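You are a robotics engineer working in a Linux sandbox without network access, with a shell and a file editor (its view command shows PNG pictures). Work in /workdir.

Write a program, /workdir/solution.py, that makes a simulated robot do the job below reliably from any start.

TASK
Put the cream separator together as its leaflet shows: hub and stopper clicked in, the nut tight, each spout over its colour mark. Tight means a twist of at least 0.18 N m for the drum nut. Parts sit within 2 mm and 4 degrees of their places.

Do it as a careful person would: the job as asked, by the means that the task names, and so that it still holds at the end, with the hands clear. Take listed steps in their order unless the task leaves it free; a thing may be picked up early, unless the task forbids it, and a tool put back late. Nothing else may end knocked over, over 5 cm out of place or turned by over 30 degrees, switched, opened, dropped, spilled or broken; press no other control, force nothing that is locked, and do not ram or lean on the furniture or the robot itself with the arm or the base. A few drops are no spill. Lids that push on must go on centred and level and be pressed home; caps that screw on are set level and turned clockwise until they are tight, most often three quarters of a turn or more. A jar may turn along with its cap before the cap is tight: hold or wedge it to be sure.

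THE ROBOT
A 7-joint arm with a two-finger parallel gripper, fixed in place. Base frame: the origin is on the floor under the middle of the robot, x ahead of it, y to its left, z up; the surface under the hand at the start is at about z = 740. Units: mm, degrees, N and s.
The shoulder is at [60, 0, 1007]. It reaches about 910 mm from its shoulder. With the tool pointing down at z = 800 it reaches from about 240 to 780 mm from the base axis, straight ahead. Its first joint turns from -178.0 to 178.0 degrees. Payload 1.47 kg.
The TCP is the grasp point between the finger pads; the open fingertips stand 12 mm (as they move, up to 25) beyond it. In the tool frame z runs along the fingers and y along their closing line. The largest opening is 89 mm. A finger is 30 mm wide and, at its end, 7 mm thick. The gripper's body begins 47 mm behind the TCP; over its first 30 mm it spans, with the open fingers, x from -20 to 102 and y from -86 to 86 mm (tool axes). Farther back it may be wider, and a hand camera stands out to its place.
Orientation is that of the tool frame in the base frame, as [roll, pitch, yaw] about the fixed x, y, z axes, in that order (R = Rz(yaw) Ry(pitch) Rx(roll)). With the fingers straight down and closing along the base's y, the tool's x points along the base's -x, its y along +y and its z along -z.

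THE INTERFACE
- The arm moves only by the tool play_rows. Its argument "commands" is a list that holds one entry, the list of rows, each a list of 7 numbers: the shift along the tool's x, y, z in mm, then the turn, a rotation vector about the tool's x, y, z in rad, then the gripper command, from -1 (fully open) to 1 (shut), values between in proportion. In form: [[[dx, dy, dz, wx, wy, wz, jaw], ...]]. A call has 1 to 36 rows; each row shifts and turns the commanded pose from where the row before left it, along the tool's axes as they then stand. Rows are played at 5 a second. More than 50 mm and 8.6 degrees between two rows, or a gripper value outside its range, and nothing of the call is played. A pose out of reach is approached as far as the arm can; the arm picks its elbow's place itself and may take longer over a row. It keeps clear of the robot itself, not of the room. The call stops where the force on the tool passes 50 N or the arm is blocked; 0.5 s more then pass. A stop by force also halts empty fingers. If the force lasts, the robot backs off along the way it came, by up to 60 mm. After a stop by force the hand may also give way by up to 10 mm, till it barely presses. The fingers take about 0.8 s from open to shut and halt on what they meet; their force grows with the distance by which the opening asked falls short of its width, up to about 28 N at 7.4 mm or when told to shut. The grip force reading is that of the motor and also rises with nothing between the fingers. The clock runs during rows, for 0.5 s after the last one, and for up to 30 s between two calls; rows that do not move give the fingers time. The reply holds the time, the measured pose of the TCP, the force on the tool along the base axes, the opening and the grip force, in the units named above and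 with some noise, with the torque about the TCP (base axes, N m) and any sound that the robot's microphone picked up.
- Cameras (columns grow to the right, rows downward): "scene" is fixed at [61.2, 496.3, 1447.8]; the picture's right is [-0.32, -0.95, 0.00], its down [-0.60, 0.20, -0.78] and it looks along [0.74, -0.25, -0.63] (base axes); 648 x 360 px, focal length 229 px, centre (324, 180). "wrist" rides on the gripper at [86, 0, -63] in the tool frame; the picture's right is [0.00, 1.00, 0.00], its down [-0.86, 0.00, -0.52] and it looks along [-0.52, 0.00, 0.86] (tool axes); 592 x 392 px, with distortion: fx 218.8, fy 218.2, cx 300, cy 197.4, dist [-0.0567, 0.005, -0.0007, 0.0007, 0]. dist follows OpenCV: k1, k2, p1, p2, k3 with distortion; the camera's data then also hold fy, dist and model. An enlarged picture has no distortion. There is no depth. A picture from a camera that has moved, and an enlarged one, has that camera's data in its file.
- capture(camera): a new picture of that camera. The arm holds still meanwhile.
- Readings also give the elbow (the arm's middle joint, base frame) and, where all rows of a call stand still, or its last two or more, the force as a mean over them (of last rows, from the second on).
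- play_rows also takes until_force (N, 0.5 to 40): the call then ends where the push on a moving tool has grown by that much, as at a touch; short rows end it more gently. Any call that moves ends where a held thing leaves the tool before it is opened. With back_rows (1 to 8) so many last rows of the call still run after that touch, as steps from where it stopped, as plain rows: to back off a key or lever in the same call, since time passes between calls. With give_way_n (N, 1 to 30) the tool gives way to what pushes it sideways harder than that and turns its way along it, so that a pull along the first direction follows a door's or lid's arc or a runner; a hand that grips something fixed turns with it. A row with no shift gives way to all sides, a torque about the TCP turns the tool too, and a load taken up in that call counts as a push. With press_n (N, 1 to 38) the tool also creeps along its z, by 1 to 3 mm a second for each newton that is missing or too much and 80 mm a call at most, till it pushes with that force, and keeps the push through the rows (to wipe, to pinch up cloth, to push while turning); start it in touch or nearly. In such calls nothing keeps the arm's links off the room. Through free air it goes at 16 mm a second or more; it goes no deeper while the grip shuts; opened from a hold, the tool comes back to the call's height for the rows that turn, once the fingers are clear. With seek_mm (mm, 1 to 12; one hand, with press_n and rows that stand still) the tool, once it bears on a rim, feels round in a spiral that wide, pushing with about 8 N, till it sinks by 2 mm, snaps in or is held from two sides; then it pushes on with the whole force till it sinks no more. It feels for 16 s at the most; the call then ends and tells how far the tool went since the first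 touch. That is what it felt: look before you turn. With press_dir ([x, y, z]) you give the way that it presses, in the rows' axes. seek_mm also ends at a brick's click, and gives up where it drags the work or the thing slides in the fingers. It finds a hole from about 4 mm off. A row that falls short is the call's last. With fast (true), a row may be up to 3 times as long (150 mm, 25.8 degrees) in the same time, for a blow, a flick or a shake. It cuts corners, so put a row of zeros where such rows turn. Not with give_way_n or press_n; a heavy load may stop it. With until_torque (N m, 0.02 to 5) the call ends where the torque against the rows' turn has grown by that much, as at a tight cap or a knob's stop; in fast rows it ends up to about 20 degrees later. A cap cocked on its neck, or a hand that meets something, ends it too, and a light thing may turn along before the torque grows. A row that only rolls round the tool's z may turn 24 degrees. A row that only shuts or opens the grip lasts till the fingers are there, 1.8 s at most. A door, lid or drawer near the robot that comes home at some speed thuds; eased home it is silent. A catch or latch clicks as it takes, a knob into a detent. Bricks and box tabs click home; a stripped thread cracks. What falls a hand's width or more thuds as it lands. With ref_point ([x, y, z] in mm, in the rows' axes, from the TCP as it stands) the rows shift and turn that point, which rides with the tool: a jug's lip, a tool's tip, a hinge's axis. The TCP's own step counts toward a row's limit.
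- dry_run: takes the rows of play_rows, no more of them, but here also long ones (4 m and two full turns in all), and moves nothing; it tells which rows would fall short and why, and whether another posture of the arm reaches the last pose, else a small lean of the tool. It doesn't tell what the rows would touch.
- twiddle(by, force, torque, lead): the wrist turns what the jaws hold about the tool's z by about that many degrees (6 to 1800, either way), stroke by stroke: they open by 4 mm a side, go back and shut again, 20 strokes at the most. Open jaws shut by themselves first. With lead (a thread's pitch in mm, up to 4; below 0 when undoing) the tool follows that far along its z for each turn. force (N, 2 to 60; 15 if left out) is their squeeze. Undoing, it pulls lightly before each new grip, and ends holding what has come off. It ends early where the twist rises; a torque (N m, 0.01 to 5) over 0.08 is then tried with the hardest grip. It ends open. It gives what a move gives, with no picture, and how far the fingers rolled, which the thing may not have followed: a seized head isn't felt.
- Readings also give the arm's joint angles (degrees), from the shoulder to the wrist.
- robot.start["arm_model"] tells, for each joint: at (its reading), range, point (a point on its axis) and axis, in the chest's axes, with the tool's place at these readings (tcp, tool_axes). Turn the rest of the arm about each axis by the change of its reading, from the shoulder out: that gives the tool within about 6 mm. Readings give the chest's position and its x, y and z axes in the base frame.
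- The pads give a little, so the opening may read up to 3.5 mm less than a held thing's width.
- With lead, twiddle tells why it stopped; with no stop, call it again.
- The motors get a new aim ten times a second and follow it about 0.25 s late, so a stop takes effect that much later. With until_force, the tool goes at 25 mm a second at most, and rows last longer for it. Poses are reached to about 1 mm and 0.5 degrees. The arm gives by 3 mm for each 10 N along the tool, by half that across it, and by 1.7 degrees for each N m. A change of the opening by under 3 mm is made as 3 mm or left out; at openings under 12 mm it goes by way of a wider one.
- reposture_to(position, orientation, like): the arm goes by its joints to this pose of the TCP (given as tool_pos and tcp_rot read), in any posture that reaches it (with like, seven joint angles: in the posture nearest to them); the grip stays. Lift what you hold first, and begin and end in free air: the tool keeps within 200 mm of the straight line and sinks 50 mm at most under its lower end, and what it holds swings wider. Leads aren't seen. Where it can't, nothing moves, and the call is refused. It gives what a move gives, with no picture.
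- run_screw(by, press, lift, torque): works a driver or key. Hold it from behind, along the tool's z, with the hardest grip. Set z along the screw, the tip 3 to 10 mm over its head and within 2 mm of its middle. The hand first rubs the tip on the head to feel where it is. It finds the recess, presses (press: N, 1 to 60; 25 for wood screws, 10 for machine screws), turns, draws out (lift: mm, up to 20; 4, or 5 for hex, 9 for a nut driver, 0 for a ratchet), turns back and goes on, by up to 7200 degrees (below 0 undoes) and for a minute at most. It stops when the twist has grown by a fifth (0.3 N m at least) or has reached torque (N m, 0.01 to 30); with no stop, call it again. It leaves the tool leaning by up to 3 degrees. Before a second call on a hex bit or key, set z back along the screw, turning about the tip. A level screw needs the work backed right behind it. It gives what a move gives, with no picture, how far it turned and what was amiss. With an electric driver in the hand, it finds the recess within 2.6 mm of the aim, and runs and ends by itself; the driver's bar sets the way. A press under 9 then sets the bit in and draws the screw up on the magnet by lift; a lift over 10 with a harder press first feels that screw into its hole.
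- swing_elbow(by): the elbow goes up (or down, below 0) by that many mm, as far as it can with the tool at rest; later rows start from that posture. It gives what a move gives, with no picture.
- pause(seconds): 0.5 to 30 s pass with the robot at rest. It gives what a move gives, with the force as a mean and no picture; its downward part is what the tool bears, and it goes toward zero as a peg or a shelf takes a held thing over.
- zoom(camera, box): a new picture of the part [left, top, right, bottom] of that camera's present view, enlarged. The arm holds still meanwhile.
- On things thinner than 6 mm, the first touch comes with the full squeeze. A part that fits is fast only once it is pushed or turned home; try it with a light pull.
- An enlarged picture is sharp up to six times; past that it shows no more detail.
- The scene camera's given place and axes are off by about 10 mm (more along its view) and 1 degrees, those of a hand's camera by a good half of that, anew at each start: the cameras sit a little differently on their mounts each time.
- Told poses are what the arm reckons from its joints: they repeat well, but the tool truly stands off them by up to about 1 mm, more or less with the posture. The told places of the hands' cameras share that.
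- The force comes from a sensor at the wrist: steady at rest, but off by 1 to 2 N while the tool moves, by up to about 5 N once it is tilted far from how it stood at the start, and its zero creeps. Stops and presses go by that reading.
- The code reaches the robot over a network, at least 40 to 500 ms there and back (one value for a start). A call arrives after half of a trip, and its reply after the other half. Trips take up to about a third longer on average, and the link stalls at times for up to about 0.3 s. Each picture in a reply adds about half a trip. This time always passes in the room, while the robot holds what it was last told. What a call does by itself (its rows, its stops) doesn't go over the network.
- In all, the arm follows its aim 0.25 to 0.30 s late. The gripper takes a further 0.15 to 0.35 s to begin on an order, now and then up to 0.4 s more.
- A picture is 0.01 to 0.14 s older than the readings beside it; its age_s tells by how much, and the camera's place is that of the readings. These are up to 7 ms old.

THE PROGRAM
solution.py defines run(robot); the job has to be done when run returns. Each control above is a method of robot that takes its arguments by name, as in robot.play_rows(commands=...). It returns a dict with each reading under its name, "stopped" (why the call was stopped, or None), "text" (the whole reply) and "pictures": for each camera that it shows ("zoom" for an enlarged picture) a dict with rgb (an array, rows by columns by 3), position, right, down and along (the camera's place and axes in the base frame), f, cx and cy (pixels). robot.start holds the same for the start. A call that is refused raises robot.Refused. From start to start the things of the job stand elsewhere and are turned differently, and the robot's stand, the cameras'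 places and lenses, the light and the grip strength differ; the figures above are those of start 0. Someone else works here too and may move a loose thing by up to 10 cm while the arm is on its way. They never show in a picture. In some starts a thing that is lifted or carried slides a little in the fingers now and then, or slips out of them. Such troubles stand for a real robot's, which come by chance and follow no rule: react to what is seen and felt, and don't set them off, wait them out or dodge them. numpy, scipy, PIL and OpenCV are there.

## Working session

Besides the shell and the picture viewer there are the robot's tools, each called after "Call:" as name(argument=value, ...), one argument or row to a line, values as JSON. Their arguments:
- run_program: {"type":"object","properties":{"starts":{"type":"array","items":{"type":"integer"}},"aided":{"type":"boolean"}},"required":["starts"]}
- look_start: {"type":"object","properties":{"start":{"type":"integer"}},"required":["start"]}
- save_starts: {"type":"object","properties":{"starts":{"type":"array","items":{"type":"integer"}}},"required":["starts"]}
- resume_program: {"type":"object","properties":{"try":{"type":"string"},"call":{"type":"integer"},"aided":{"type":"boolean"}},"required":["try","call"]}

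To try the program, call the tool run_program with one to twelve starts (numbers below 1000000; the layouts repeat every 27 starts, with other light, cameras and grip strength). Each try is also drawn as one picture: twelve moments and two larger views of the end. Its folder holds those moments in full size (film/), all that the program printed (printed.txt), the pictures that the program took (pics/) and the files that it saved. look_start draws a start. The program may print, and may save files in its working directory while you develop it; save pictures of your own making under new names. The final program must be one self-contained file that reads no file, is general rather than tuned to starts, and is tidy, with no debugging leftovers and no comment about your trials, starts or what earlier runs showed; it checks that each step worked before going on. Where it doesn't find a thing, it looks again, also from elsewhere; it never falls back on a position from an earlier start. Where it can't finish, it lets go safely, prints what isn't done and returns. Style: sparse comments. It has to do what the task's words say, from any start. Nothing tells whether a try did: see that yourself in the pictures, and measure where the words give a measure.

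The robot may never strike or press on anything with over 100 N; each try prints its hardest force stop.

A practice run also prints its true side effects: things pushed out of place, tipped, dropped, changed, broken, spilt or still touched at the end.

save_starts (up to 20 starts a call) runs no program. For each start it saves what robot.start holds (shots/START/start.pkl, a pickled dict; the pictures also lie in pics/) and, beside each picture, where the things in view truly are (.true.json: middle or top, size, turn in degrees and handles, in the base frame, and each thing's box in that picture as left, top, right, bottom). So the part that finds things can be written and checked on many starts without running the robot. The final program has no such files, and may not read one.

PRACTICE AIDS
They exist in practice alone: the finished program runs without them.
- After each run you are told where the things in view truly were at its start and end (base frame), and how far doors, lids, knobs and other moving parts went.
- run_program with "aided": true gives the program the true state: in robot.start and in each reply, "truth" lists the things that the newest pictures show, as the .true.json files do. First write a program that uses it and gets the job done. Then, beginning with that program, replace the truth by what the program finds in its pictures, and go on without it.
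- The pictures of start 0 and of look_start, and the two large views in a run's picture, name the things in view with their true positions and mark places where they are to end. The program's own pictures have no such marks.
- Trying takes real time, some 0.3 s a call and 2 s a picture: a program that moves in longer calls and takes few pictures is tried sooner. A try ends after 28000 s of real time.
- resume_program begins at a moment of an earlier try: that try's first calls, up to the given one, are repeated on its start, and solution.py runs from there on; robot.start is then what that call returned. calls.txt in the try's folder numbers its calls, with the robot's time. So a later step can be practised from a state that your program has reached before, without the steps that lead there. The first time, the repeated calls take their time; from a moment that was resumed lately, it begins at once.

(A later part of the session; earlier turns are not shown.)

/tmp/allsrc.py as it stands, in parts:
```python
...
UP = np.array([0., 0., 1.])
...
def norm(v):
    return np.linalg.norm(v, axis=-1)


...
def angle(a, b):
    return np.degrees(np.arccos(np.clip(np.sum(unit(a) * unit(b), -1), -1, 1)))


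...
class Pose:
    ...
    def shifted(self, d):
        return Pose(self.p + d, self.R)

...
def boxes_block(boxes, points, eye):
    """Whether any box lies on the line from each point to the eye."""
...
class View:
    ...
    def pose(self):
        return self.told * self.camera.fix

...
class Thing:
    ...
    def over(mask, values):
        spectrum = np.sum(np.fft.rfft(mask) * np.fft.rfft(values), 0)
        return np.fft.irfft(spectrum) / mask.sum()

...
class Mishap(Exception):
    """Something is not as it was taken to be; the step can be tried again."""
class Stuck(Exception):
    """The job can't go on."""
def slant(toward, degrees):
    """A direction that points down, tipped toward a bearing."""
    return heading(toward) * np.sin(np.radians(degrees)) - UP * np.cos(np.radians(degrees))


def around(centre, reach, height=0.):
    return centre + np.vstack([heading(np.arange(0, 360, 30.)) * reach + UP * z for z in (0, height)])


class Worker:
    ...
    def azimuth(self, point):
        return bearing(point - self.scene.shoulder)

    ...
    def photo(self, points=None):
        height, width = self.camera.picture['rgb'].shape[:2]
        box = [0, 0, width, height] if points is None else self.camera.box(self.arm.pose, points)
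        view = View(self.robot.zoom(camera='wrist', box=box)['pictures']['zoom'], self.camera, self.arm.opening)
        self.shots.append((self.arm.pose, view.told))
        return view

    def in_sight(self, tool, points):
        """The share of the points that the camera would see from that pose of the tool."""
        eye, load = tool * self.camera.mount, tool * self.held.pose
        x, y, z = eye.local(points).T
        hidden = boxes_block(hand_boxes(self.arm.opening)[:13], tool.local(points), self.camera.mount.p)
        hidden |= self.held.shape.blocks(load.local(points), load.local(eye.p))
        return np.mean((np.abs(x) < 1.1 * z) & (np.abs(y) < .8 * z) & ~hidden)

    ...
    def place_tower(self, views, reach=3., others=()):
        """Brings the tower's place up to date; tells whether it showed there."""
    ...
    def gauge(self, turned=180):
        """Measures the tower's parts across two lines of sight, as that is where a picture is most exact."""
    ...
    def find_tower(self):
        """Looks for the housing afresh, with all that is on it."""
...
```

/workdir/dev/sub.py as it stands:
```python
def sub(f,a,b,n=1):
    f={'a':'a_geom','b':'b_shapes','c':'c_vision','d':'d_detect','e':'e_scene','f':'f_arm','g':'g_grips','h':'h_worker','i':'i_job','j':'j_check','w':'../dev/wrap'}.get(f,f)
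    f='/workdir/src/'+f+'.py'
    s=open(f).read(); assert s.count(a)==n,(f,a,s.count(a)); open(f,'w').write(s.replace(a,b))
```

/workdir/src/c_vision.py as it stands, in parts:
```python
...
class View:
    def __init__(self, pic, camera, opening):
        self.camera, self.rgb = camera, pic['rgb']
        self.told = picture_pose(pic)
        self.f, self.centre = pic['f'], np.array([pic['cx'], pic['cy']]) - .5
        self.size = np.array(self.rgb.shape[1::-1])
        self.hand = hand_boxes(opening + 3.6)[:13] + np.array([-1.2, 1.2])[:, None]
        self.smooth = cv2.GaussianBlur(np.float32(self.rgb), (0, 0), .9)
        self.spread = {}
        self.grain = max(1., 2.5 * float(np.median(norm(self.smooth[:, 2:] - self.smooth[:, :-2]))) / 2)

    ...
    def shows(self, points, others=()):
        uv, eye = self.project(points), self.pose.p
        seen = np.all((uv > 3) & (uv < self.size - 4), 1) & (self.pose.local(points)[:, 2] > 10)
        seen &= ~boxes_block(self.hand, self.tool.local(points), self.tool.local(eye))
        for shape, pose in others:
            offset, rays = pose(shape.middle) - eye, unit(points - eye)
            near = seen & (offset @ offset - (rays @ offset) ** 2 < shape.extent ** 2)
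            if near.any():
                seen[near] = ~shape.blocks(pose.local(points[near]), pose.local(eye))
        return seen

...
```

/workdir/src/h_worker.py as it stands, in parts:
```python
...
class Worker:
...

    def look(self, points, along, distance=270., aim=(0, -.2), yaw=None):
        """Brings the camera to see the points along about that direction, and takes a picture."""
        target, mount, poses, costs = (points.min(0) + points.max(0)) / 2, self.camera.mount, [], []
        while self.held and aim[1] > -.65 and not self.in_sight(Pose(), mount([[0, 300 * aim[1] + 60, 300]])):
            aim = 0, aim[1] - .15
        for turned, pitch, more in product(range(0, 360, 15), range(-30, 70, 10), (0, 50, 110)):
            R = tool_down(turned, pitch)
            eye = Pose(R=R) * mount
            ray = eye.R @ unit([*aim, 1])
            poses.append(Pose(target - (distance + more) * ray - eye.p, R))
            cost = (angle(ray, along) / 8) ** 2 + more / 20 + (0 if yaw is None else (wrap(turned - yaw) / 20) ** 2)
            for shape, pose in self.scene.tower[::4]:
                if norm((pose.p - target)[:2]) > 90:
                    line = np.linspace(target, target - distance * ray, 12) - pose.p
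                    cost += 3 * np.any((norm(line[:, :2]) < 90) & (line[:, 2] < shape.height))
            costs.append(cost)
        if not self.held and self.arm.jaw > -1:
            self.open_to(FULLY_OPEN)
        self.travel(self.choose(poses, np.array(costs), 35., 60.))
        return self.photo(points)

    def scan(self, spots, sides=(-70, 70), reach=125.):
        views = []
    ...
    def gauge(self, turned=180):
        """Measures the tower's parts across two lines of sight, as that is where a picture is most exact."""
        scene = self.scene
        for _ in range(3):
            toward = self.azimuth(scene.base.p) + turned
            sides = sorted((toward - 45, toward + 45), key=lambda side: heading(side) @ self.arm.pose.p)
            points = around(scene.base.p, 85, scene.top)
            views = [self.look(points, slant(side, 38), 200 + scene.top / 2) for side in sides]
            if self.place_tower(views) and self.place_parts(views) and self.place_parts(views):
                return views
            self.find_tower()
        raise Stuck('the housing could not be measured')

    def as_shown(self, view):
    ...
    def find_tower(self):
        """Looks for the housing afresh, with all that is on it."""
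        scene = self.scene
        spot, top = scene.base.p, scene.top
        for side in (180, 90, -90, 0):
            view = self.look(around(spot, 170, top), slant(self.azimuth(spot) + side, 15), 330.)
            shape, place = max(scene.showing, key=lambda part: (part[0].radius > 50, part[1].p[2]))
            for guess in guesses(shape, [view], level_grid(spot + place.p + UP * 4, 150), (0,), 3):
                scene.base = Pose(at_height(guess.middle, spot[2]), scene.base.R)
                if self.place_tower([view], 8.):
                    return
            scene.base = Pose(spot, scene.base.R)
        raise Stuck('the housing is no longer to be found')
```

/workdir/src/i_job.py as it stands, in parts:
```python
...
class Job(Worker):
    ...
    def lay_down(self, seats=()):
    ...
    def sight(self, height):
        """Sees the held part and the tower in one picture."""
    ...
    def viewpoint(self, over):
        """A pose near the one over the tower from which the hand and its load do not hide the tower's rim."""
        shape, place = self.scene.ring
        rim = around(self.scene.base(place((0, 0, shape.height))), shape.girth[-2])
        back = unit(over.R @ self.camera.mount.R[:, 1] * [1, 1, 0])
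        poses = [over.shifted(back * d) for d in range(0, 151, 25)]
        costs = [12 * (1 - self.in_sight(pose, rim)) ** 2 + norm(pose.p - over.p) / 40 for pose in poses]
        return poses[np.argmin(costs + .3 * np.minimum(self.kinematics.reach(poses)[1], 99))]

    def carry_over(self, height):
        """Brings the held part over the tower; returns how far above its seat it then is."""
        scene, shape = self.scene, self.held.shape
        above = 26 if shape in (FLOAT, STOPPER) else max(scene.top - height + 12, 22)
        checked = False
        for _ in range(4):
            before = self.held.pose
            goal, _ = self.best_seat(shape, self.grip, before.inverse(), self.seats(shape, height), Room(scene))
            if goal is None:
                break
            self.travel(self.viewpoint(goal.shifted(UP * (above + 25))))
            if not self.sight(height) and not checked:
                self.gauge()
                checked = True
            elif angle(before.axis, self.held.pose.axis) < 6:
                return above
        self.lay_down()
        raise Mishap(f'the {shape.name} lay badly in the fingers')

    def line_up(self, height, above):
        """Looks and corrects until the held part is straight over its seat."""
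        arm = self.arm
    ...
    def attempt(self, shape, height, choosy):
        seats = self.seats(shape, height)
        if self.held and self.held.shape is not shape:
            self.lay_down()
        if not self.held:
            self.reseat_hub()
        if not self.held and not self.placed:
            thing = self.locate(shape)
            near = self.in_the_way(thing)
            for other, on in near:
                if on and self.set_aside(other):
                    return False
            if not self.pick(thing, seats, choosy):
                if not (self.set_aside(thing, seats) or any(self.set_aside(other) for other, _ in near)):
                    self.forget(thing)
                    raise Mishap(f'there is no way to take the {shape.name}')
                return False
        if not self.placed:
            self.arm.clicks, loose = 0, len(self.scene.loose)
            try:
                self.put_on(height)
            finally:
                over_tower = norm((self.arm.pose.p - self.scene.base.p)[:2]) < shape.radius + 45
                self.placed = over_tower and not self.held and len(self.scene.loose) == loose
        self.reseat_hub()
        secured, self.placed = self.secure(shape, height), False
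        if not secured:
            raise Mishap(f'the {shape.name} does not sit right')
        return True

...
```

View /tmp/m.png

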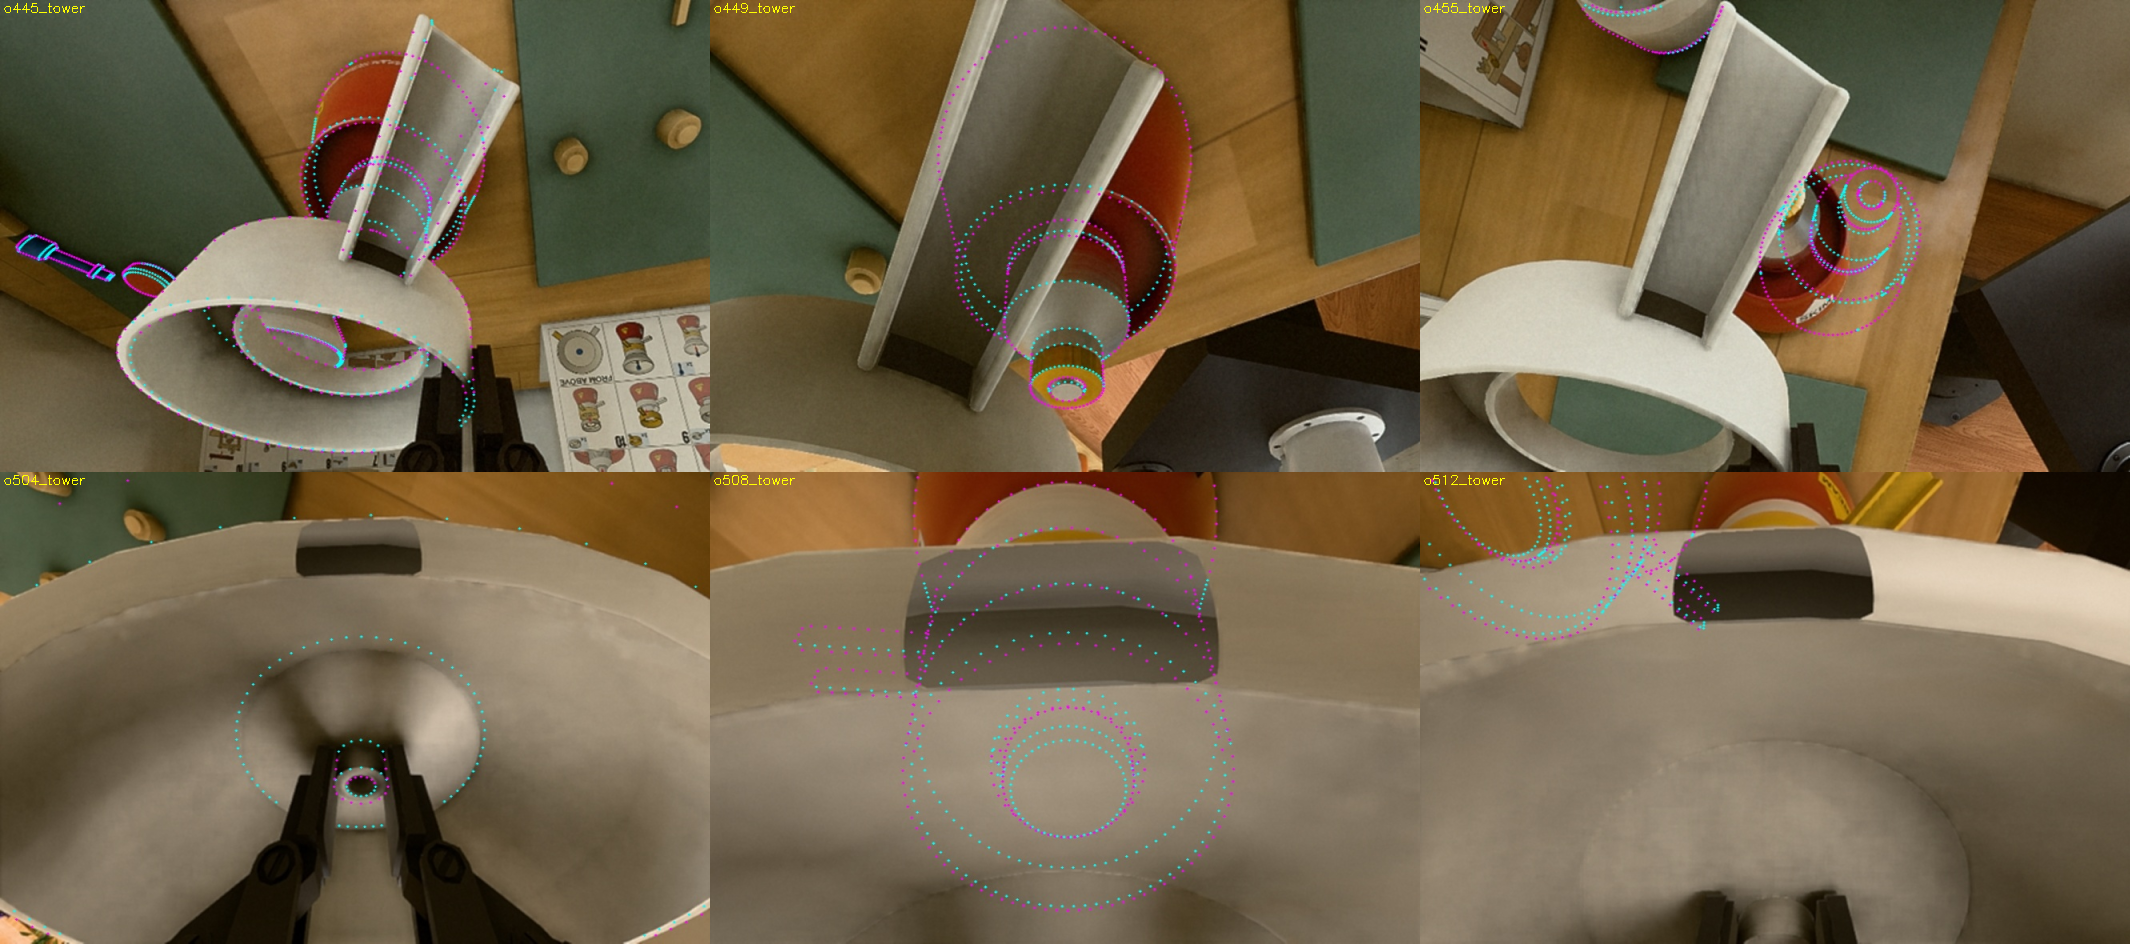

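```bash
cd /workdir; cat src/b_shapes.py; sed -n 1,140p src/d_detect.py
```

```text
# ---------------------------------------------------------------- shapes of the parts

class Shape:
    """A body of revolution, given by its section (radius, height), counter-clockwise, and bars fixed to it.

    `rests` are the tilts at which it usually lies, `falls` those at which it may also lie after a fall.
    """

    def __init__(self, name, colour, section, bars=(), bar_frame=Pose(), rests=(0,), falls=()):
        self.name, self.colour, self.rests, self.falls = name, colour, rests, falls
        self.bars, self.bar_frame = np.array(bars, float).reshape(-1, 2, 3), bar_frame
        self.has_chute = bool(bars and section)
        self.a = np.array(section, float).reshape(-1, 2)
        self.b = np.roll(self.a, -1, 0)
        self.normal = unit((self.b - self.a)[:, ::-1] * [1, -1])
        self.radius, self.height = self.a.max(0) if section else np.abs(self.bars).max((0, 1))[::2]
        self.middle = np.array([0, 0, self.height / 2])
        self.extent = np.hypot(self.radius, self.height / 2)
        self.step = np.clip(self.radius / 9, 2, 5)
        rows = [*self._round_creases(), *self._bar_creases()]
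        self.crease, self.tangent, *self.faces, self.bend = map(np.array, zip(*rows))
        self.skin, self.skin_normal = self._make_skin(self.step * 1.6)
        self.cloud = self._make_cloud()
        self.bounds = np.array([[self.cloud.min(0), self.cloud.max(0)]])
        self.girth = np.array([self.a[self.a[:, 1] >= z - 1, 0].max(initial=0) for z in range(int(self.height) + 1)])
        self.sketches = None

    def _round_creases(self):
        """Points on the creases: place, direction, the two faces' normals and the angle between them."""
        for (r, z), m, n in zip(self.a, np.roll(self.normal, 1, 0), self.normal):
            bend = np.degrees(np.arctan2(m[0] * n[1] - m[1] * n[0], m @ n))
            if r > 0 and abs(bend) > 12:
                for out in heading(np.linspace(0, 360, int(max(16, 2 * np.pi * r / self.step)), endpoint=False)):
                    yield out * r + UP * z, np.cross(UP, out), out * m[0] + UP * m[1], out * n[0] + UP * n[1], bend

    def _bar_creases(self):
        axes = self.bar_frame.R.T
        for box, k, i, j in product(self.bars, range(3), (0, 1), (0, 1)):
            length = box[1, k] - box[0, k]
            count = int(length / (self.step + length / 60) + .4)
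            for t in (np.arange(count) + .5) / max(count, 1):
                p = np.roll([box[0, k] + t * length, box[i, k - 2], box[j, k - 1]], k)
                yield self.bar_frame(p), axes[k], axes[k - 2] * (2 * i - 1), axes[k - 1] * (2 * j - 1), 90.

    def _make_skin(self, step):
        points, normals = [np.zeros((0, 3))], [np.zeros((0, 3))]
        for a, b, n in zip(self.a, self.b, self.normal):
            count = int(norm(b - a) / step + .7)
            for r, z in a + (b - a) * ((np.arange(count) + .5) / max(count, 1))[:, None]:
                if r > 0:
                    out = heading(np.linspace(0, 360, int(2 * np.pi * r / step) + 3)[1:])
                    points.append(out * r + UP * z)
                    normals.append(out * n[0] + UP * n[1])
        return np.vstack(points), np.vstack(normals)

    def _make_cloud(self):
        points = np.vstack([self.crease[self.bend > 0], self.skin])
        return points[np.unique(np.round(points / (1.5 * self.step)), axis=0, return_index=True)[1]]

    def blocks(self, points, eye):
        """Whether the body lies between each point and the eye (both in its own frame)."""
        d = eye - points
        nr, nz = self.normal.T
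        gap = np.sum(self.normal * self.a, 1) - nz * points[:, 2:]
        slope = nz * d[:, 2:]
        A = nr ** 2 * np.sum(d[:, :2] ** 2, 1)[:, None] - slope ** 2
        B = nr ** 2 * np.sum(d[:, :2] * points[:, :2], 1)[:, None] + gap * slope
        C = nr ** 2 * np.sum(points[:, :2] ** 2, 1)[:, None] - gap ** 2
        root = np.sqrt(np.maximum(B * B - A * C, 0))
        t = (np.stack([root, -root]) - B) / np.where(np.abs(A) < 1e-9, 1e-9, A)
        r = np.hypot(points[:, :1] + t * d[:, :1], points[:, 1:2] + t * d[:, 1:2]) - self.a[:, 0]
        z = points[:, 2:] + t * d[:, 2:] - self.a[:, 1]
        along = z * nr - r * nz
        on = (np.abs(r * nr + z * nz) < .01) & (along >= 0) & (along <= norm(self.b - self.a))
        hit = (on & (t > 0) & (t < 1)).any((0, 2))
        return hit | boxes_block(self.bars, self.bar_frame.local(points), self.bar_frame.local(eye))

    def edges(self, eye):
        """Points, directions and weights of the edges that show from the eye."""
        front = [np.sum(f * (eye - self.crease), 1) > 0 for f in self.faces]
        outline = (front[0] != front[1]) & (self.bend > 0)
        keep = outline | (front[0] & front[1] & (np.abs(self.bend) > 30))
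        inner = np.where(self.bend > 0, .5, .2) * np.minimum(np.abs(self.bend) / 90, 1) ** 2
        points, tangents = [self.crease[keep]], [self.tangent[keep]]
        lifts, weights = [unit(self.faces[0] + self.faces[1])[keep]], [np.where(outline, 1, inner)[keep]]
        for a, b, n in zip(self.a, self.b, self.normal):
            count = int(norm(b - a) / self.step + .3)
            cosine = n @ (a - [0, eye[2]]) / max(n[0] * np.hypot(eye[0], eye[1]), 1e-9)
            if count and n[0] > .05 and abs(cosine) < 1:
                rz = a + (b - a) * ((np.arange(count) + .5) / count)[:, None]
                for side in (-1, 1):
                    out = heading(bearing(eye) + side * np.degrees(np.arccos(cosine)))
                    points.append(out * rz[:, :1] + UP * rz[:, 1:])
                    tangents.append(np.tile(UP * n[0] - out * n[1], (count, 1)))
                    lifts.append(np.tile(out * n[0] + UP * n[1], (count, 1)))
                    weights.append(np.ones(count))
        points, tangents, lifts, weights = map(np.concatenate, (points, tangents, lifts, weights))
        keep = ~self.blocks(points + .2 * lifts, eye)
        return points[keep], tangents[keep], weights[keep]

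    def surface(self, eye):
        points = (self.skin + .2 * self.skin_normal)[np.sum(self.skin_normal * unit(eye - self.skin), 1) > .3]
        points = points[::len(points) // 120 + 1]
        return points[~self.blocks(points, eye)]

    def sketch(self, degrees):
        """A few edge points, their directions and surface points, as seen that far off the axis."""
        if self.sketches is None:
            rows = []
            for a in np.radians(np.arange(3, 180, 6)):
                eye = self.middle + 350 * np.array([np.sin(a), 0, np.cos(a)])
                (p, t, w), skin = self.edges(eye), self.surface(eye)
                w = np.cumsum(w * (norm(p[:, :2]) < self.radius + .1) * norm(np.cross(t, unit(eye - p))))
                pick = np.searchsorted(w, (np.arange(44) + .5) / 44 * w[-1])
                spread = np.linspace(0, len(skin) - 1, 16).astype(int)
                rows.append(np.vstack([p[pick], p[pick] + .5 * t[pick], skin[spread]]) - self.middle)
            self.sketches = np.float32(rows)
        return self.sketches[np.minimum(degrees // 6, 29).astype(int)]

    def lowest(self, R):
        """Height of the lowest point over the body's origin, for an orientation."""
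        return np.min(self.a[:, 1] * R[2, 2] - self.a[:, 0] * np.sqrt(max(1 - R[2, 2] ** 2, 0)))


SPIGOT = [(50.3, 6), (50.3, 0), (52.2, 0), (54.1, 2), (54.1, 6.3), (57.5, 6.3)]
SPOUT = [(36, 6)] + SPIGOT + [(57.5, 42), (54.7, 42), (54.7, 9), (38.5, 9), (38.5, 20.3), (36, 20.3)]
CHUTE = [[(0, 7.7, 0), (56, 9.9, 14.3)], [(0, -9.9, 0), (56, -7.7, 14.3)]], Pose((56, 0, 10.5), turn(Y_AXIS, 6))
CONE = [(23.5, 0), (25, 0), (25, 2.8), (13, 16.2), (12, 16.2)]

HOUSING = Shape('housing', 'red', [
    (0, 0), (76, 0), (76, 10), (57.15, 81), (57.15, 96), (54.5, 96), (54.5, 78.2), (10, 78.2), (10, 84.3),
    (3.9, 84.3), (3.9, 99.2), (3.05, 100.2), (0, 100.2)])
HUB = Shape('hub', 'grey', [
    (4.2, 16), (4.2, 1), (5, 0), (31, 0), (31, 8), (25.8, 8), (25.8, 9.8), (12, 9.8), (12, 23.7), (8.9, 23.7),
    (8.9, 60), (7.8, 60), (7.8, 80), (0, 80), (0, 16)], rests=(0, 108))
GASKET = Shape('gasket', 'red', [(27, 0), (31, 0), (31, 4), (27, 4)])
DISC = Shape('cone disc', 'grey', CONE + [(12, 18), (9.6, 18), (9.6, 13.9), (12, 13.9)], falls=(130, 180))
NECKED = Shape('long necked disc', 'blue', CONE + [(12, 24), (9.6, 24), (9.6, 13.9), (12, 13.9)], falls=(122, 180))
HOOD = Shape('hood', 'grey', [
    (27.7, 0), (31.1, 0), (31.1, 30), (17.1, 45), (17.1, 54), (13.6, 54), (13.6, 44), (27.7, 29)], falls=(90, 180))
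NUT = Shape('nut', 'yellow', [(8.6, 0), (17, 0), (17, 12), (8.6, 12)], falls=(90,))
SKIM = Shape('skim milk spout', 'grey', SPOUT, *CHUTE)
CREAM = Shape('cream spout', 'yellow', SPOUT, *CHUTE)
CHAMBER = Shape('float chamber', 'grey', [(0, 6)] + SPIGOT + [
    (57.5, 32), (54.7, 32), (54.7, 9), (28.5, 9), (28.5, 15), (26.2, 15), (26.2, 9), (0, 9)])
FLOAT = Shape('float', 'red', [(0, 0), (21, 0), (24, 3), (24, 13), (21, 16), (0, 16)], falls=(90,))
BOWL = Shape('milk bowl', 'grey', [(0, 6)] + SPIGOT + [
    (80, 46.5), (80, 66), (77, 66), (77, 47.5), (55, 9), (10.8, 9), (10.8, 25), (5.8, 25), (5.8, 9), (0, 9)])
STOPPER = Shape('stopper', 'blue', [
    (0, 0), (4, 0), (5.3, 2), (5.3, 12), (8.2, 12), (8.2, 16), (5.2, 16), (5.2, 50), (8, 50), (11, 53), (11, 67),
    (8, 70), (0, 70)], rests=(0, 90))
# These sit with some play, so their places are measured.
ROAMING = HOOD, SKIM, CREAM, CHAMBER, FLOAT, BOWL, STOPPER
PEG = Shape('peg', 'warm', [(0, 0), (12, 0), (12, 21), (7, 21), (7, 27), (0, 27)])
PEGS = [(x, -10.5, 0) for x in (-129, -43, 43, 129)] + [(x, -111, 0) for x in (-129, -43)]
SLAB = [(-164.5, -159.5, -10), (164.5, 159.5, 0)]
BOARDS = [Shape('drum board', 'green', (), [SLAB, [(26, -144, 0), (32, -78, 8)], [(54, -144, 0), (60, -78, 8)]]),
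          Shape('spout board', 'green', (), [SLAB, [(121, -34, 0), (149, -6, 15)]])]



# ---------------------------------------------------------------- finding things

class Thing:
    def __init__(self, shape, pose, score=0., views=()):
        self.shape, self.pose, self.score, self.views = shape, pose, score, list(views)

    @property
    def middle(self):
        return self.pose(self.shape.middle)

    @property
    def cloud(self):
        return self.pose(self.shape.cloud)

    def __iter__(self):
        return iter((self.shape, self.pose))

    def overlaps(self, other):
        """Whether the two would take up the same room, or one would be a detail of the other."""
        small, big = sorted((self, other), key=lambda t: t.shape.extent)
        if norm(small.middle - big.middle) > small.shape.extent + big.shape.extent + 50:
            return False
        if small.shape is big.shape and norm(small.middle - big.middle) < 9:
            return True
        if GASKET in (small.shape, big.shape) and {small.shape, big.shape} & {DISC, NECKED, NUT}:
            return False
        p = big.pose.local(small.cloud)
        inside = norm(p[:, :2]) < big.shape.girth[np.clip(p[:, 2], 0, big.shape.height).astype(int)] - 1
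        if big.shape.has_chute:
            inside |= (np.abs(p[:, 0] - 85) < 28) & (np.abs(p[:, 1]) < 10)
        return np.mean(inside & (p[:, 2] > -6) & (p[:, 2] < big.shape.height + 6)) > .2


def level_grid(centre, reach, step=4.):
    x = np.arange(-reach, reach + step, step)
    return np.stack([*np.meshgrid(x, x), np.zeros((len(x), len(x)))], -1) + centre


def colour_share(colour, views, points, blur=1):
    """For points on a grid, the share of the views that show the colour there."""
    shown = sum(v.colour(colour, points) for v in views)
    seen = sum(sample(v.clear, v.project(points)) for v in views)
    return cv2.blur(shown, (blur, blur)) / (cv2.blur(seen, (blur, blur)) + .1)


def guesses(shape, views, grid, rests, count, allowed=True):
    """The likeliest rough poses of a shape that rests at about the grid's level."""
    size = int(shape.extent / norm(grid[0, 1] - grid[0, 0])) * 2 + 1
    share = colour_share(shape.colour, views, grid + UP * min(shape.height / 2, shape.radius), size)
    spots = grid[allowed & (share > (.06 if shape in (GASKET, STOPPER) else .14))]
    near = [sample(v.clear, v.project(spots)) > 0 for v in views]
    if shape.radius > 40:
        near = [v.shows(spots + UP * shape.height) | n for v, n in zip(views, near)]
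    rows = []
    for tilt in rests if len(spots) else ():
        for yaw in range(0, 360, 15) if tilt % 180 else (0,):
            R = turn(UP, yaw) @ turn(Y_AXIS, tilt)
            for lift in (0,) if tilt % 180 else (-4, 4, 12):
                middles = spots + UP * (lift + shape.middle @ R[2] - shape.lowest(R))
                total = np.zeros((3, len(spots)))
                for view, some in zip(views, near):
                    if some.any():
                        total[:, some] += view.likeness(shape, R[:, 2], middles[some])
                score = np.maximum(total[0], 0) * (total[1] + .1 * total[2]) / (total[2] + .4) ** 2
                rows += [(score[i], middles[i], R) for i in np.argsort(-score)[:40 * count]]
    found = []
    for score, middle, R in sorted(rows, key=lambda row: -row[0]):
        if found and (len(found) == count or score < .25 * found[0].score):
            break
        if all(norm(middle - t.middle) > .6 * shape.extent or angle(R[:, 2], t.pose.axis) > 50 for t in found):
            found.append(Thing(shape, Pose(middle - R @ shape.middle, R), score))
    return found


def judge(shape, pose, views, others=(), reach=4., slack=(15, 15, 8, 25), frame=np.eye(3)):
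    """The shape fitted to the views, scored by edges and colour."""
    pose, share = fit([(shape, Pose())], pose, views, reach, (*slack, .02), others, frame)
    tint = np.concatenate([v.tint(shape, pose, others) for v in views])
    return Thing(shape, pose, share * ramp(tint.sum() / (len(tint) + 1), -.15, .55), views)


def best_of(things):
    return max(things, key=lambda thing: thing.score)


def polish(shape, pose, views, others, slack, frame=np.eye(3), tries=30):
    """Fits from many starts near the pose, since neighbouring edges are easily taken for one another."""
    random = np.random.default_rng(0)
    best = judge(shape, pose, views, others, 2.5, slack, frame)
    ray = frame @ (unit(pose(shape.middle) - views[0].pose.p) @ frame * np.minimum(np.array(slack[:3]) / 3, 1))
    for i in range(3 * tries):
        if i >= tries and best.score > .62:
            break
        start, size = (best.pose, .5) if i % 2 else (pose, 1.)
        x = size * random.normal(size=6)
        start = start.shifted(frame @ (x[:3] * slack[:3] / 3) + 5 * x[3] * ray)
        start = start.turned(spin(start.R[:, :2] @ np.radians(.6 * slack[3] * x[4:])), start(shape.middle))
        best = max(best, judge(shape, start, views, others, 2.5 * size, slack, frame),
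                   key=lambda thing: thing.score - .008 * norm(thing.middle - pose(shape.middle)))
    return best


def aim_chute(thing, views, others=(), span=12.):
    """Turns a spout about its axis to where its chute shows; tells whether it does show."""
    step = max(span / 45, .5)

    def evidence(pose):
        rows = [v.misfit(thing.shape, pose, 1.2 * step, others) for v in views]
        edges = sum(np.sum((w * c * robust(e, 2 * step))[norm(pose.local(p)[:, :2]) > 60]) for p, _, e, w, c in rows)
        bed = pose([(x, y, 14) for x in range(62, 110, 6) for y in (-7, 0, 7)])
        tint = np.concatenate([v.colour(thing.shape.colour, bed[v.shows(bed)]) for v in views])
        return edges * tint.sum() / (len(tint) + 1)

    poses = [thing.pose * Pose(R=turn(UP, a)) for a in np.arange(-span, span + step, step)]
    scores = np.convolve([evidence(pose) for pose in poses], [.25, .5, .25], 'same')
    if scores.max() < 5:
        return False
    thing.pose = poses[np.argmax(scores)]
    return step == .5 or aim_chute(thing, views, others)


def settle(thing, views, others=(), levels=(TABLE, MAT, MAT + 8), tries=0):
    """Fits a thing as standing on one of the levels, and as leaning any way; keeps the best."""
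    shape, pose = thing
    poses = [pose] + [pose.turned(turn(heading(a), 16), thing.middle) for a in range(0, 360, 72)]
    leaning = best_of([judge(shape, start, views, others) for start in poses])
    fits = [leaning, polish(shape, leaning.pose, views, others, (6, 6, 6, 8), tries=tries)] if tries else [leaning]
    for z in levels if abs(leaning.pose.axis[2]) > .9 else ():
        for start in (thing, leaning):
            R = swing(start.pose.axis, UP * np.sign(leaning.pose.axis[2])) @ start.pose.R
            level = Pose(at_height(start.middle, z - shape.lowest(R)), R)
            fits.append(judge(shape, level, views, others, slack=(15, 15, .05, .03)))
            fits[-1].score *= 1.07
    best = best_of(fits)
    best.pose = Pose(best.pose.p, swing(pose.axis, best.pose.axis) @ pose.R)
    return best
```

```bash
cd /workdir; sed -n 140,275p src/d_detect.py; cat dev/off.py dev/runlib.py
```

```text
def views_of(thing, views, most=3):
    """The views that show most of a thing."""
    worth = [v.shows(thing.cloud[::9]).mean() ** 2 * v.scale(thing.middle) for v in views]
    return [views[i] for i in np.argsort(worth)[::-1][:most] if worth[i] > .3 * max(worth)]


def candidates(shape, count, views, grid, known, fallen, allowed):
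    rests = shape.rests + shape.falls * fallen
    for other in known:
        if other.shape is not GASKET:
            taken = .8 * min(other.shape.radius, other.shape.extent / 1.5)
            allowed = allowed & (norm((grid - other.middle)[..., :2]) > taken)
    for guess in guesses(shape, views, grid, rests, count * (1 + fallen), allowed):
        good = views_of(guess, views)
        if good and not any(guess.overlaps(t) for t in known):
            thing = settle(guess, good, known)
            if shape.has_chute:
                shown = aim_chute(thing, good, known, 180.)
                thing = settle(thing, good, known)
                thing.score *= 1 if shown else .6
            if min(abs(thing.pose.tilt - rest) for rest in rests) < 50:
                yield thing


def detect(shapes, views, grid, known=(), lost=(), allowed=True):
    """Finds the shapes (one entry for each thing sought) among the known things; the plain ones first."""
    found, left = [], list(shapes)
    for least, more in ((.4, 3), (.27, 6)):
        things = [thing for shape in dict.fromkeys(left) for thing in candidates(
            shape, 2 * left.count(shape) + more, views, grid, [*known, *found], shape in lost, allowed)]
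        for thing in sorted(things, key=lambda t: -t.score * t.shape.extent ** .3):
            if thing.shape in left and thing.score > least and not any(thing.overlaps(t) for t in (*known, *found)):
                found.append(thing)
                left.remove(thing.shape)
    return found


def find_housing(view, spot, reach):
    """A list of one housing or none; at any height, since the camera's true place is not known yet."""
    grids = [level_grid(at_height(spot, TABLE + z), reach, 3 + reach / 130) for z in (-28, -4, 20)]
    things = [guess for grid in grids for guess in guesses(HOUSING, [view], grid, (0,), 2)]
    for near in (5., 3.):
        things = [judge(HOUSING, thing.pose, [view], (), near, (20, 20, 20, 1)) for thing in things]
    return sorted((thing for thing in things if thing.score > .3), key=lambda thing: thing.score)[-1:]


def find_boards(views, shoulder):
    """The two green boards, left one first, each with its y axis pointing away from the robot."""
    grid, square = level_grid(at_height(shoulder, MAT), 950), level_grid(np.zeros(3), 240)
    green, wood = (np.float32(colour_share(colour, views, grid)) for colour in ('green', 'warm'))
    score, yaws, boards = np.zeros(green.shape), np.zeros(green.shape), []
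    for yaw in np.arange(0, 90, 1.5):
        out = np.abs(square @ turn(UP, yaw)).max(-1)
        inside, beside = np.float32(out < 162), np.float32((out >= 162) & (out < 190))
        match = (cv2.filter2D(green - .5 * wood, -1, inside) - cv2.filter2D(green, -1, beside)) / inside.sum()
        score, yaws = np.maximum(score, match), np.where(match > score, yaw, yaws)
    for _ in range(2):
        spot = np.unravel_index(np.argmax(score), score.shape)
        if score[spot] < .1:
            return []
        boards.append((grid[spot], yaws[spot]))
        score[np.abs(norm(grid - grid[spot]) - 550) > 120] = 0
    boards.sort(key=lambda board: -bearing(board[0] - shoulder))
    along = bearing(boards[1][0] - boards[0][0])
    return [Pose(p, turn(UP, along + (yaw - along + 45) % 90 - 45)) for p, yaw in boards]


def find_border(board, side, views):
    """Where the table's wood ends on one side of a board, as a frame whose y axis points beyond."""
    strip = np.c_[np.arange(-200, 201, 8.), np.zeros(51), np.full(51, TABLE - MAT)]
    lines = [board * Pose(R=turn(UP, side + yaw)) * Pose((0, y, 0))
             for y in range(185, 400, 3) for yaw in np.arange(-14, 14.1, 1.5)]
    before, beyond = (np.array([line(strip + [0, y, 0]) for line in lines]) for y in (-5, 5))
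    score = sum(v.colour('warm', before) * v.colour('grey', beyond) for v in views)
    return lines[int(np.argmax(np.minimum(score, 2).sum(1)))].shifted(UP * (TABLE - MAT))


def mark_bearing(colour, views, bases, others):
    """The bearing of the triangle of that colour on the housing's side, or None."""
    bearings, z = np.arange(0, 360, .25), np.arange(28., 70.)[:, None]
    out = heading(bearings)
    side = out * np.interp(z, (10, 81), (76, 57.2))[..., None] + UP * z[..., None]
    off = np.abs(wrap(bearings))
    half = np.where(z < 42, 18.5, .54 * (66.5 - z))
    inside, around, tip = off < half, (off >= half) & (off < np.maximum(half, 0) + 7), (off < half - 1) & (z > 44)

    def over(mask, values):
        spectrum = np.sum(np.fft.rfft(mask) * np.fft.rfft(values), 0)
        return np.fft.irfft(spectrum) / mask.sum()

    score = np.zeros(len(bearings))
    for view, base in zip(views, bases):
        points = base.p + side
        seen = view.shows(points.reshape(-1, 3), others).reshape(points.shape[:2])
        seen &= np.sum(unit(view.pose.p - points) * (out + .24 * UP), -1) > .25
        red, own = view.colour('red', points), view.colour(colour, points)
        contrast = over(around, red * seen) + over(inside, (1 - red) * seen) - 1
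        score = np.maximum(score, contrast * (over(tip, own * seen) > .4))
    peak = bearings[np.argmax(score)]
    top = np.maximum(score - score.max() + .05, 0) * (np.abs(wrap(bearings - peak)) < 5)
    return peak + top @ wrap(bearings - peak) / top.sum() if score.max() > .55 else None


def calibrate(camera, sightings):
    """Corrects the camera's place from sightings (view, housing's top in the camera's frame) of the housing."""
    def errors(x):
        fix, rows = Pose(x[:3], spin(x[3:6] / 200)), []
        for view, seen in sightings:
            d, ray = (view.told * fix).local(x[6:] + UP * 90) - seen, unit(seen)
            rows.append(d - .75 * ray * (ray @ d))
        return np.r_[np.ravel(rows), x[:6] * .03, (x[8] - TABLE) * .5]

    view, seen = sightings[-1]
    x = least_squares(errors, np.r_[np.zeros(6), at_height(view.pose(seen), TABLE)], loss='cauchy', f_scale=.6).x
    camera.fix = Pose(x[:3], spin(x[3:6] / 200))
    return x[6:], norm(errors(x)[:-7].reshape(-1, 3))


def refine_camera(camera, views, base):
    """Corrects the camera's place further by the housing's edges in all the views; returns the housing's place."""
    for reach in (3, 2, 1.2, .8, .6, .6):
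        H, g = np.diag([.01] * 3 + [300] * 3 + [0, 0, .5]), np.zeros(9)
        for view in views:
            p, d, error, w, clarity = view.misfit(HOUSING, Pose(base), reach)
            eye, k = view.pose, w * clarity * robust(error, 1.2 * reach)
            J = np.c_[-d @ eye.R, -np.cross(p - eye.p, d) @ eye.R, d]
            k *= 30 / (k.sum() + 10)
            H, g = H + J.T @ (J * k[:, None]), g + J.T @ (k * error)
        x = np.linalg.solve(H, g)
        camera.fix, base = camera.fix * Pose(x[:3], spin(x[3:6])), base + x[6:]
    return base
import sys; sys.path.insert(0,'/workdir/dev')
from runlib import *
SHAPES={v.name:v for v in NAMES.values()}
class Fake:
    def __init__(s,st): s.start=st
def job(run,state='state0'):
    d=pickle.load(open(glob.glob(f'/workdir/runs/{run}*')[0]+f'/{state}.pkl','rb')); j=Job(Fake(d['start']))
    if 'told' in d: j.camera.told=Pose(*d['told'])
    s=j.scene; j.camera.fix=Pose(*d['fix']); s.boards=[Pose(*b) for b in d['boards']]; s.borders=[Pose(*b) for b in d['borders']]; s.screens=[(Pose(*a),b) for a,b in d['screens']]
    s.base=Pose(*d['base']); s.built=[(SHAPES[a],Pose(*b)) for a,b in d['built']]; s.loose=[Thing(SHAPES[a],Pose(*b),c) for a,b,c in d['loose']]; s.unknown_top=None
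    j.marks={SHAPES[k]:(v[0][0],v[1]) for k,v in d['marks'].items()}; j.steps=STEPS[len(s.built)-1:]
    put(j,Pose(at_height(s.base.p,1000),tool_down(j.azimuth(s.base.p)))); return j
def put(j,pose): j.arm.pose=j.arm.aim=pose; j.arm.joints=j.kinematics.reach([pose])[0][0]
def r1(x): return np.round(x,1).tolist()
import sys; sys.path.insert(0,'/workdir/dev')
from tools import *
NAMES={'separator housing':HOUSING,'rubber gasket':GASKET,'cone disc':DISC,'long necked disc':NECKED,'drum hood':HOOD,'skim milk spout':SKIM,'cream spout':CREAM,'float chamber':CHAMBER,'hollow float':FLOAT,'milk bowl':BOWL,'drum nut':NUT,'drum hub':HUB,'milk stopper':STOPPER}
class Run:
    def __init__(s,name):
        s.dir=glob.glob(f'/workdir/runs/{name}*')[0]; s.d=d=pickle.load(open(s.dir+'/pics.pkl','rb'))
        s.cam=Camera(d['start']); s.cam.fix=Pose(*d['fix']); s.cam.told=Pose(*d['told']) if 'told' in d else s.cam.told; s.pics={n:(p,w,t) for n,p,w,t in d['pics']}; s.cache={}
        if len(s.pics)>3: s.cam.balance([s[n] for n in sorted(s.pics)[:3]])
    def __getitem__(s,n):
        if n not in s.cache: s.cache[n]=View(s.pics[n][0],s.cam,s.pics[n][1])
        return s.cache[n]
    def truth(s,n,shape,near=None):
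        c=[t for t in s.pics[n][2] or [] if NAMES.get(t['name']) is shape]
        if not c: return None
        if near is not None: c.sort(key=lambda t:norm(np.array(t['centre'])-near))
        t=c[0]; m=np.array(t['centre'],float)-(27.5*heading(t['yaw']-90) if shape.has_chute else 0)
        R=turn(UP,t['yaw']-90); return Thing(shape,Pose(m-R@shape.middle,R),t['tilt'])
def refine(build,x0,obs,slack=(5,5,5,3,3),rounds=4,prior=.05):
    """obs: list of [view,pose,others]; build(x)->Shape"""
    x=np.array(x0,float)
    for it in range(rounds):
        sh=build(x); sc=[]
        for o in obs:
            o[1],s=fit([(sh,Pose())],o[1],[o[0]],2. if it==0 else 1.,slack,o[2] if len(o)>2 else ()); sc.append(s)
        H=np.eye(len(x))*prior; g=-prior*(x-x0)
        for o in obs:
            v,po=o[:2]; sh=build(x); p,d,e,w,c=v.misfit(sh,po,1.,o[2] if len(o)>2 else ()); k=w*c*robust(e,1.2); J=[]
            if len(p)<12: continue
            for i in range(len(x)):
                y=x.copy(); y[i]+=.02; s2=build(y); q=po(s2.edges(po.local(v.pose.p))[0]); j=np.argmin(norm(p[:,None]-q[None]),1); dd=q[j]-p
                J.append(np.where(norm(dd)<.1,np.sum(dd*d,1)/.02,0))
            J=np.array(J).T; A=np.c_[d,np.cross(p-po.p,d)]; AA=A.T@(A*k[:,None])+np.diag(np.r_[1/np.square(slack[:3]),1/np.radians([slack[3],slack[3],slack[4]])**2])*.1
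            B=J.T@(A*k[:,None]); H+=J.T@(J*k[:,None])-B@np.linalg.solve(AA,B.T); g+=J.T@(k*e)-B@np.linalg.solve(AA,A.T@(k*e))
        x=x+np.linalg.solve(H,g); print(x.round(2),'sd',(.3/np.sqrt(np.diag(H))).round(2),'score %.3f'%np.mean(sc))
    return x
def refine_all(sh,obs,slack=(3,3,1.,2,1),rounds=4):
    rs=sorted(set(sh.a[:,0])-{0}); zs=sorted(set(sh.a[:,1])-{0,sh.height}); x0=np.array(rs+zs)
    def build(x):
        R=dict(zip(rs,x[:len(rs)])); Z=dict(zip(zs,x[len(rs):]))
        return Shape(sh.name,sh.colour,[(R.get(r,r),Z.get(z,z)) for r,z in sh.a],sh.bars.tolist(),sh.bar_frame)
    import io,contextlib
    b=io.StringIO()
    with contextlib.redirect_stdout(b): x=refine(build,x0,obs,slack,rounds,prior=1.)
    L=b.getvalue().split('score '); print(sh.name,len(obs),L[1][:5],L[-1][:5],' '.join('%s%g%+.2f'%('r' if i<len(rs) else 'z',a,d) for i,(a,d) in enumerate(zip(x0,x-x0)) if abs(d)>.08))
    return build(x)
def joint(build,x0,views,reaches=(5,4,3,2,1.5,1,1),others=lambda v:[]):
    x=np.array(x0,float)
    for reach in reaches:
        items=build(x); alts=[]
        for i in range(len(x)):
            y=x.copy(); y[i]+=.01; alts.append(build(y))
        H=np.eye(len(x))*.02; g=np.zeros(len(x))
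        for v in views:
            for k,(sh,po) in enumerate(items):
                p,d,e,w,c=v.misfit(sh,po,reach,items[:k]+items[k+1:]+others(v))
                if len(p)<3: continue
                kk=w*c*robust(e,reach*1.2); J=[]
                for alt in alts:
                    s2,p2=alt[k]; q=p2(s2.edges(p2.local(v.pose.p))[0]); dd=q[np.argmin(norm(p[:,None]-q[None]),1)]-p
                    J.append(np.where(norm(dd)<.1,np.sum(dd*d,1)/.01,0))
                J=np.array(J).T; H+=J.T@(J*kk[:,None]); g+=J.T@(kk*e)
        x=x+np.linalg.solve(H,g)
    print(x.round(1).tolist(),'sd',(.5/np.sqrt(np.diag(H))).round(1).tolist()); return x
```

```bash
cd /workdir; cat > /tmp/e.py <<'EOF'
from sub import sub
sub('b',"""        self.has_chute = bool(bars and section)
""","""        self.has_chute = bool(bars and section)
        self.opaque = np.r_[self.bars, CHUTE_BED] if self.has_chute else self.bars
""")
sub('b',"boxes_block(self.bars, self.bar_frame","boxes_block(self.opaque, self.bar_frame")
sub('b',"""CONE = [""","""CHUTE_BED = [[(0, -8, -.5), (56, 8, -.4)]]
CONE = [""")
sub('c',"""        self.spread = {}
""","""        self.spread, self.load = {}, []
""")
sub('c',"for shape, pose in others:\n            offset","for shape, pose in (*others, *self.load):\n            offset")
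sub('c',"""            near = seen & (offset @ offset - (rays @ offset) ** 2 < shape.extent ** 2)
""","""            near = seen & (offset @ offset - (rays @ offset) ** 2 < (shape.extent + 55 * shape.has_chute) ** 2)
""")
sub('h','''    def look(self, points, along, distance=270., aim=(0, -.2), yaw=None):
        """Brings the camera to see the points along about that direction, and takes a picture."""
        target, mount, poses, costs = (points.min(0) + points.max(0)) / 2, self.camera.mount, [], []
        while self.held and aim[1] > -.65 and not self.in_sight(Pose(), mount([[0, 300 * aim[1] + 60, 300]])):
            aim = 0, aim[1] - .15
''','''    def free_aim(self):
        """The place in the picture where the load leaves most room."""
        patch = np.vstack([around(UP, reach) for reach in (.1, .25)])
        return max(product((0, -.4, .4, -.8, .8), (-.2, -.35, -.5, -.65)),
                   key=lambda aim: self.in_sight(Pose(), self.camera.mount(300 * (patch + [*aim, 0]))) - .1 * norm(aim))

    def look(self, points, along, distance=270., aim=(0, -.2), yaw=None):
        """Brings the camera to see the points along about that direction, and takes a picture."""
        target, mount, poses, costs = (points.min(0) + points.max(0)) / 2, self.camera.mount, [], []
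        aim = self.free_aim() if self.held else aim
''')
sub('h','''        return self.photo(points)

    def scan''','''        view = self.photo(points)
        view.load = [(self.held.shape, self.arm.pose * self.held.pose)] if self.held else []
        return view

    def scan''')
sub('h','''            self.find_tower()
        raise Stuck('the housing could not be measured')
''','''            if not self.find_tower():
                break
        raise Mishap('the housing does not show')
''')
sub('h','''        """Looks for the housing afresh, with all that is on it."""
        scene = self.scene
        spot, top = scene.base.p, scene.top
        for side in (180, 90, -90, 0):
            view = self.look(around(spot, 170, top), slant(self.azimuth(spot) + side, 15), 330.)
''','''        """Looks for the housing afresh, with all that is on it; tells whether it was found."""
        scene = self.scene
        spot, top = scene.base.p, scene.top
        for side in (180, 90, -90, 0):
            view = self.look(around(spot, 170, top), slant(self.azimuth(spot) + side, 15), 330.)
            if self.place_tower([view]):
                return True
''')
sub('h','''                if self.place_tower([view], 8.):
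                    return
            scene.base = Pose(spot, scene.base.R)
        raise Stuck('the housing is no longer to be found')''','''                if self.place_tower([view], 8.):
                    return True
            scene.base = Pose(spot, scene.base.R)
        return False''')
sub('i','''            if not self.sight(height) and not checked:
                self.gauge()
                checked = True
            elif angle(before.axis, self.held.pose.axis) < 6:
                return above
        self.lay_down()
        raise Mishap(f'the {shape.name} lay badly in the fingers')
''','''            if not self.sight(height) and not checked:
                checked = self.find_tower()
                if not checked:
                    break
            elif angle(before.axis, self.held.pose.axis) < 6:
                return above
        self.lay_down()
        self.gauge()
        raise Mishap(f'the {shape.name} could not be brought over its seat')
''')
sub('i','''        seats = self.seats(shape, height)
        if self.held and self.held.shape is not shape:
            self.lay_down()
''','''        if self.held and (self.held.shape is not shape or shape.has_chute):
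            self.lay_down()
        seats = self.seats(shape, height)
''')
sub('i','''        poses = [over.shifted(back * d) for d in range(0, 151, 25)]
''','''        poses = [over.shifted(back * d + np.cross(UP, back) * e) for d, e in product(range(0, 151, 25), (0, -70, 70))]
''')
EOF
./py /tmp/e.py; grep -h -A1 "held" runs/07[01]_start*/log.txt | grep -c "tower False"; for r in runs/07[01]_start*; do echo -n "$r: "; awk '/MOUNTED/{m=$0} /tower False/{n++; k=k" "substr(m,index(m,"MOUNTED")+8,6)":"$(NF-6)} END{print k}' $r/log.txt | cut -c1-10 >/dev/null; grep -E "MOUNTED|tower False" $r/log.txt | awk '/MOUNTED/{m=$0; sub(/.*MOUNTED /,"",m); m=substr(m,1,7)} /tower False/{c[m]++} END{for(k in c) printf "%s=%d; ", k, c[k]; print ""}'; done
```

```text
44
runs/070_start46: =2; 
runs/070_start47: float 1=1; 
runs/070_start48: =5; 
runs/070_start51: =3; nut 150=3; 
runs/070_start52: =1; 
runs/070_start53: =3; float 1=3; milk bo=1; 
runs/070_start57: =3; float 1=2; milk bo=2; 
runs/070_start58: =3; float 1=1; 
runs/071_start59: nut 150=5; 
runs/071_start60: =3; float 1=1; 
runs/071_start61: =3; float 1=3; milk bo=1; 
runs/071_start62: =1; float 1=3; milk bo=1; 
runs/071_start64: float 1=14; 
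runs/071_start67: float 1=1; 
runs/071_start69: 
runs/071_start70: milk bo=1; 
```

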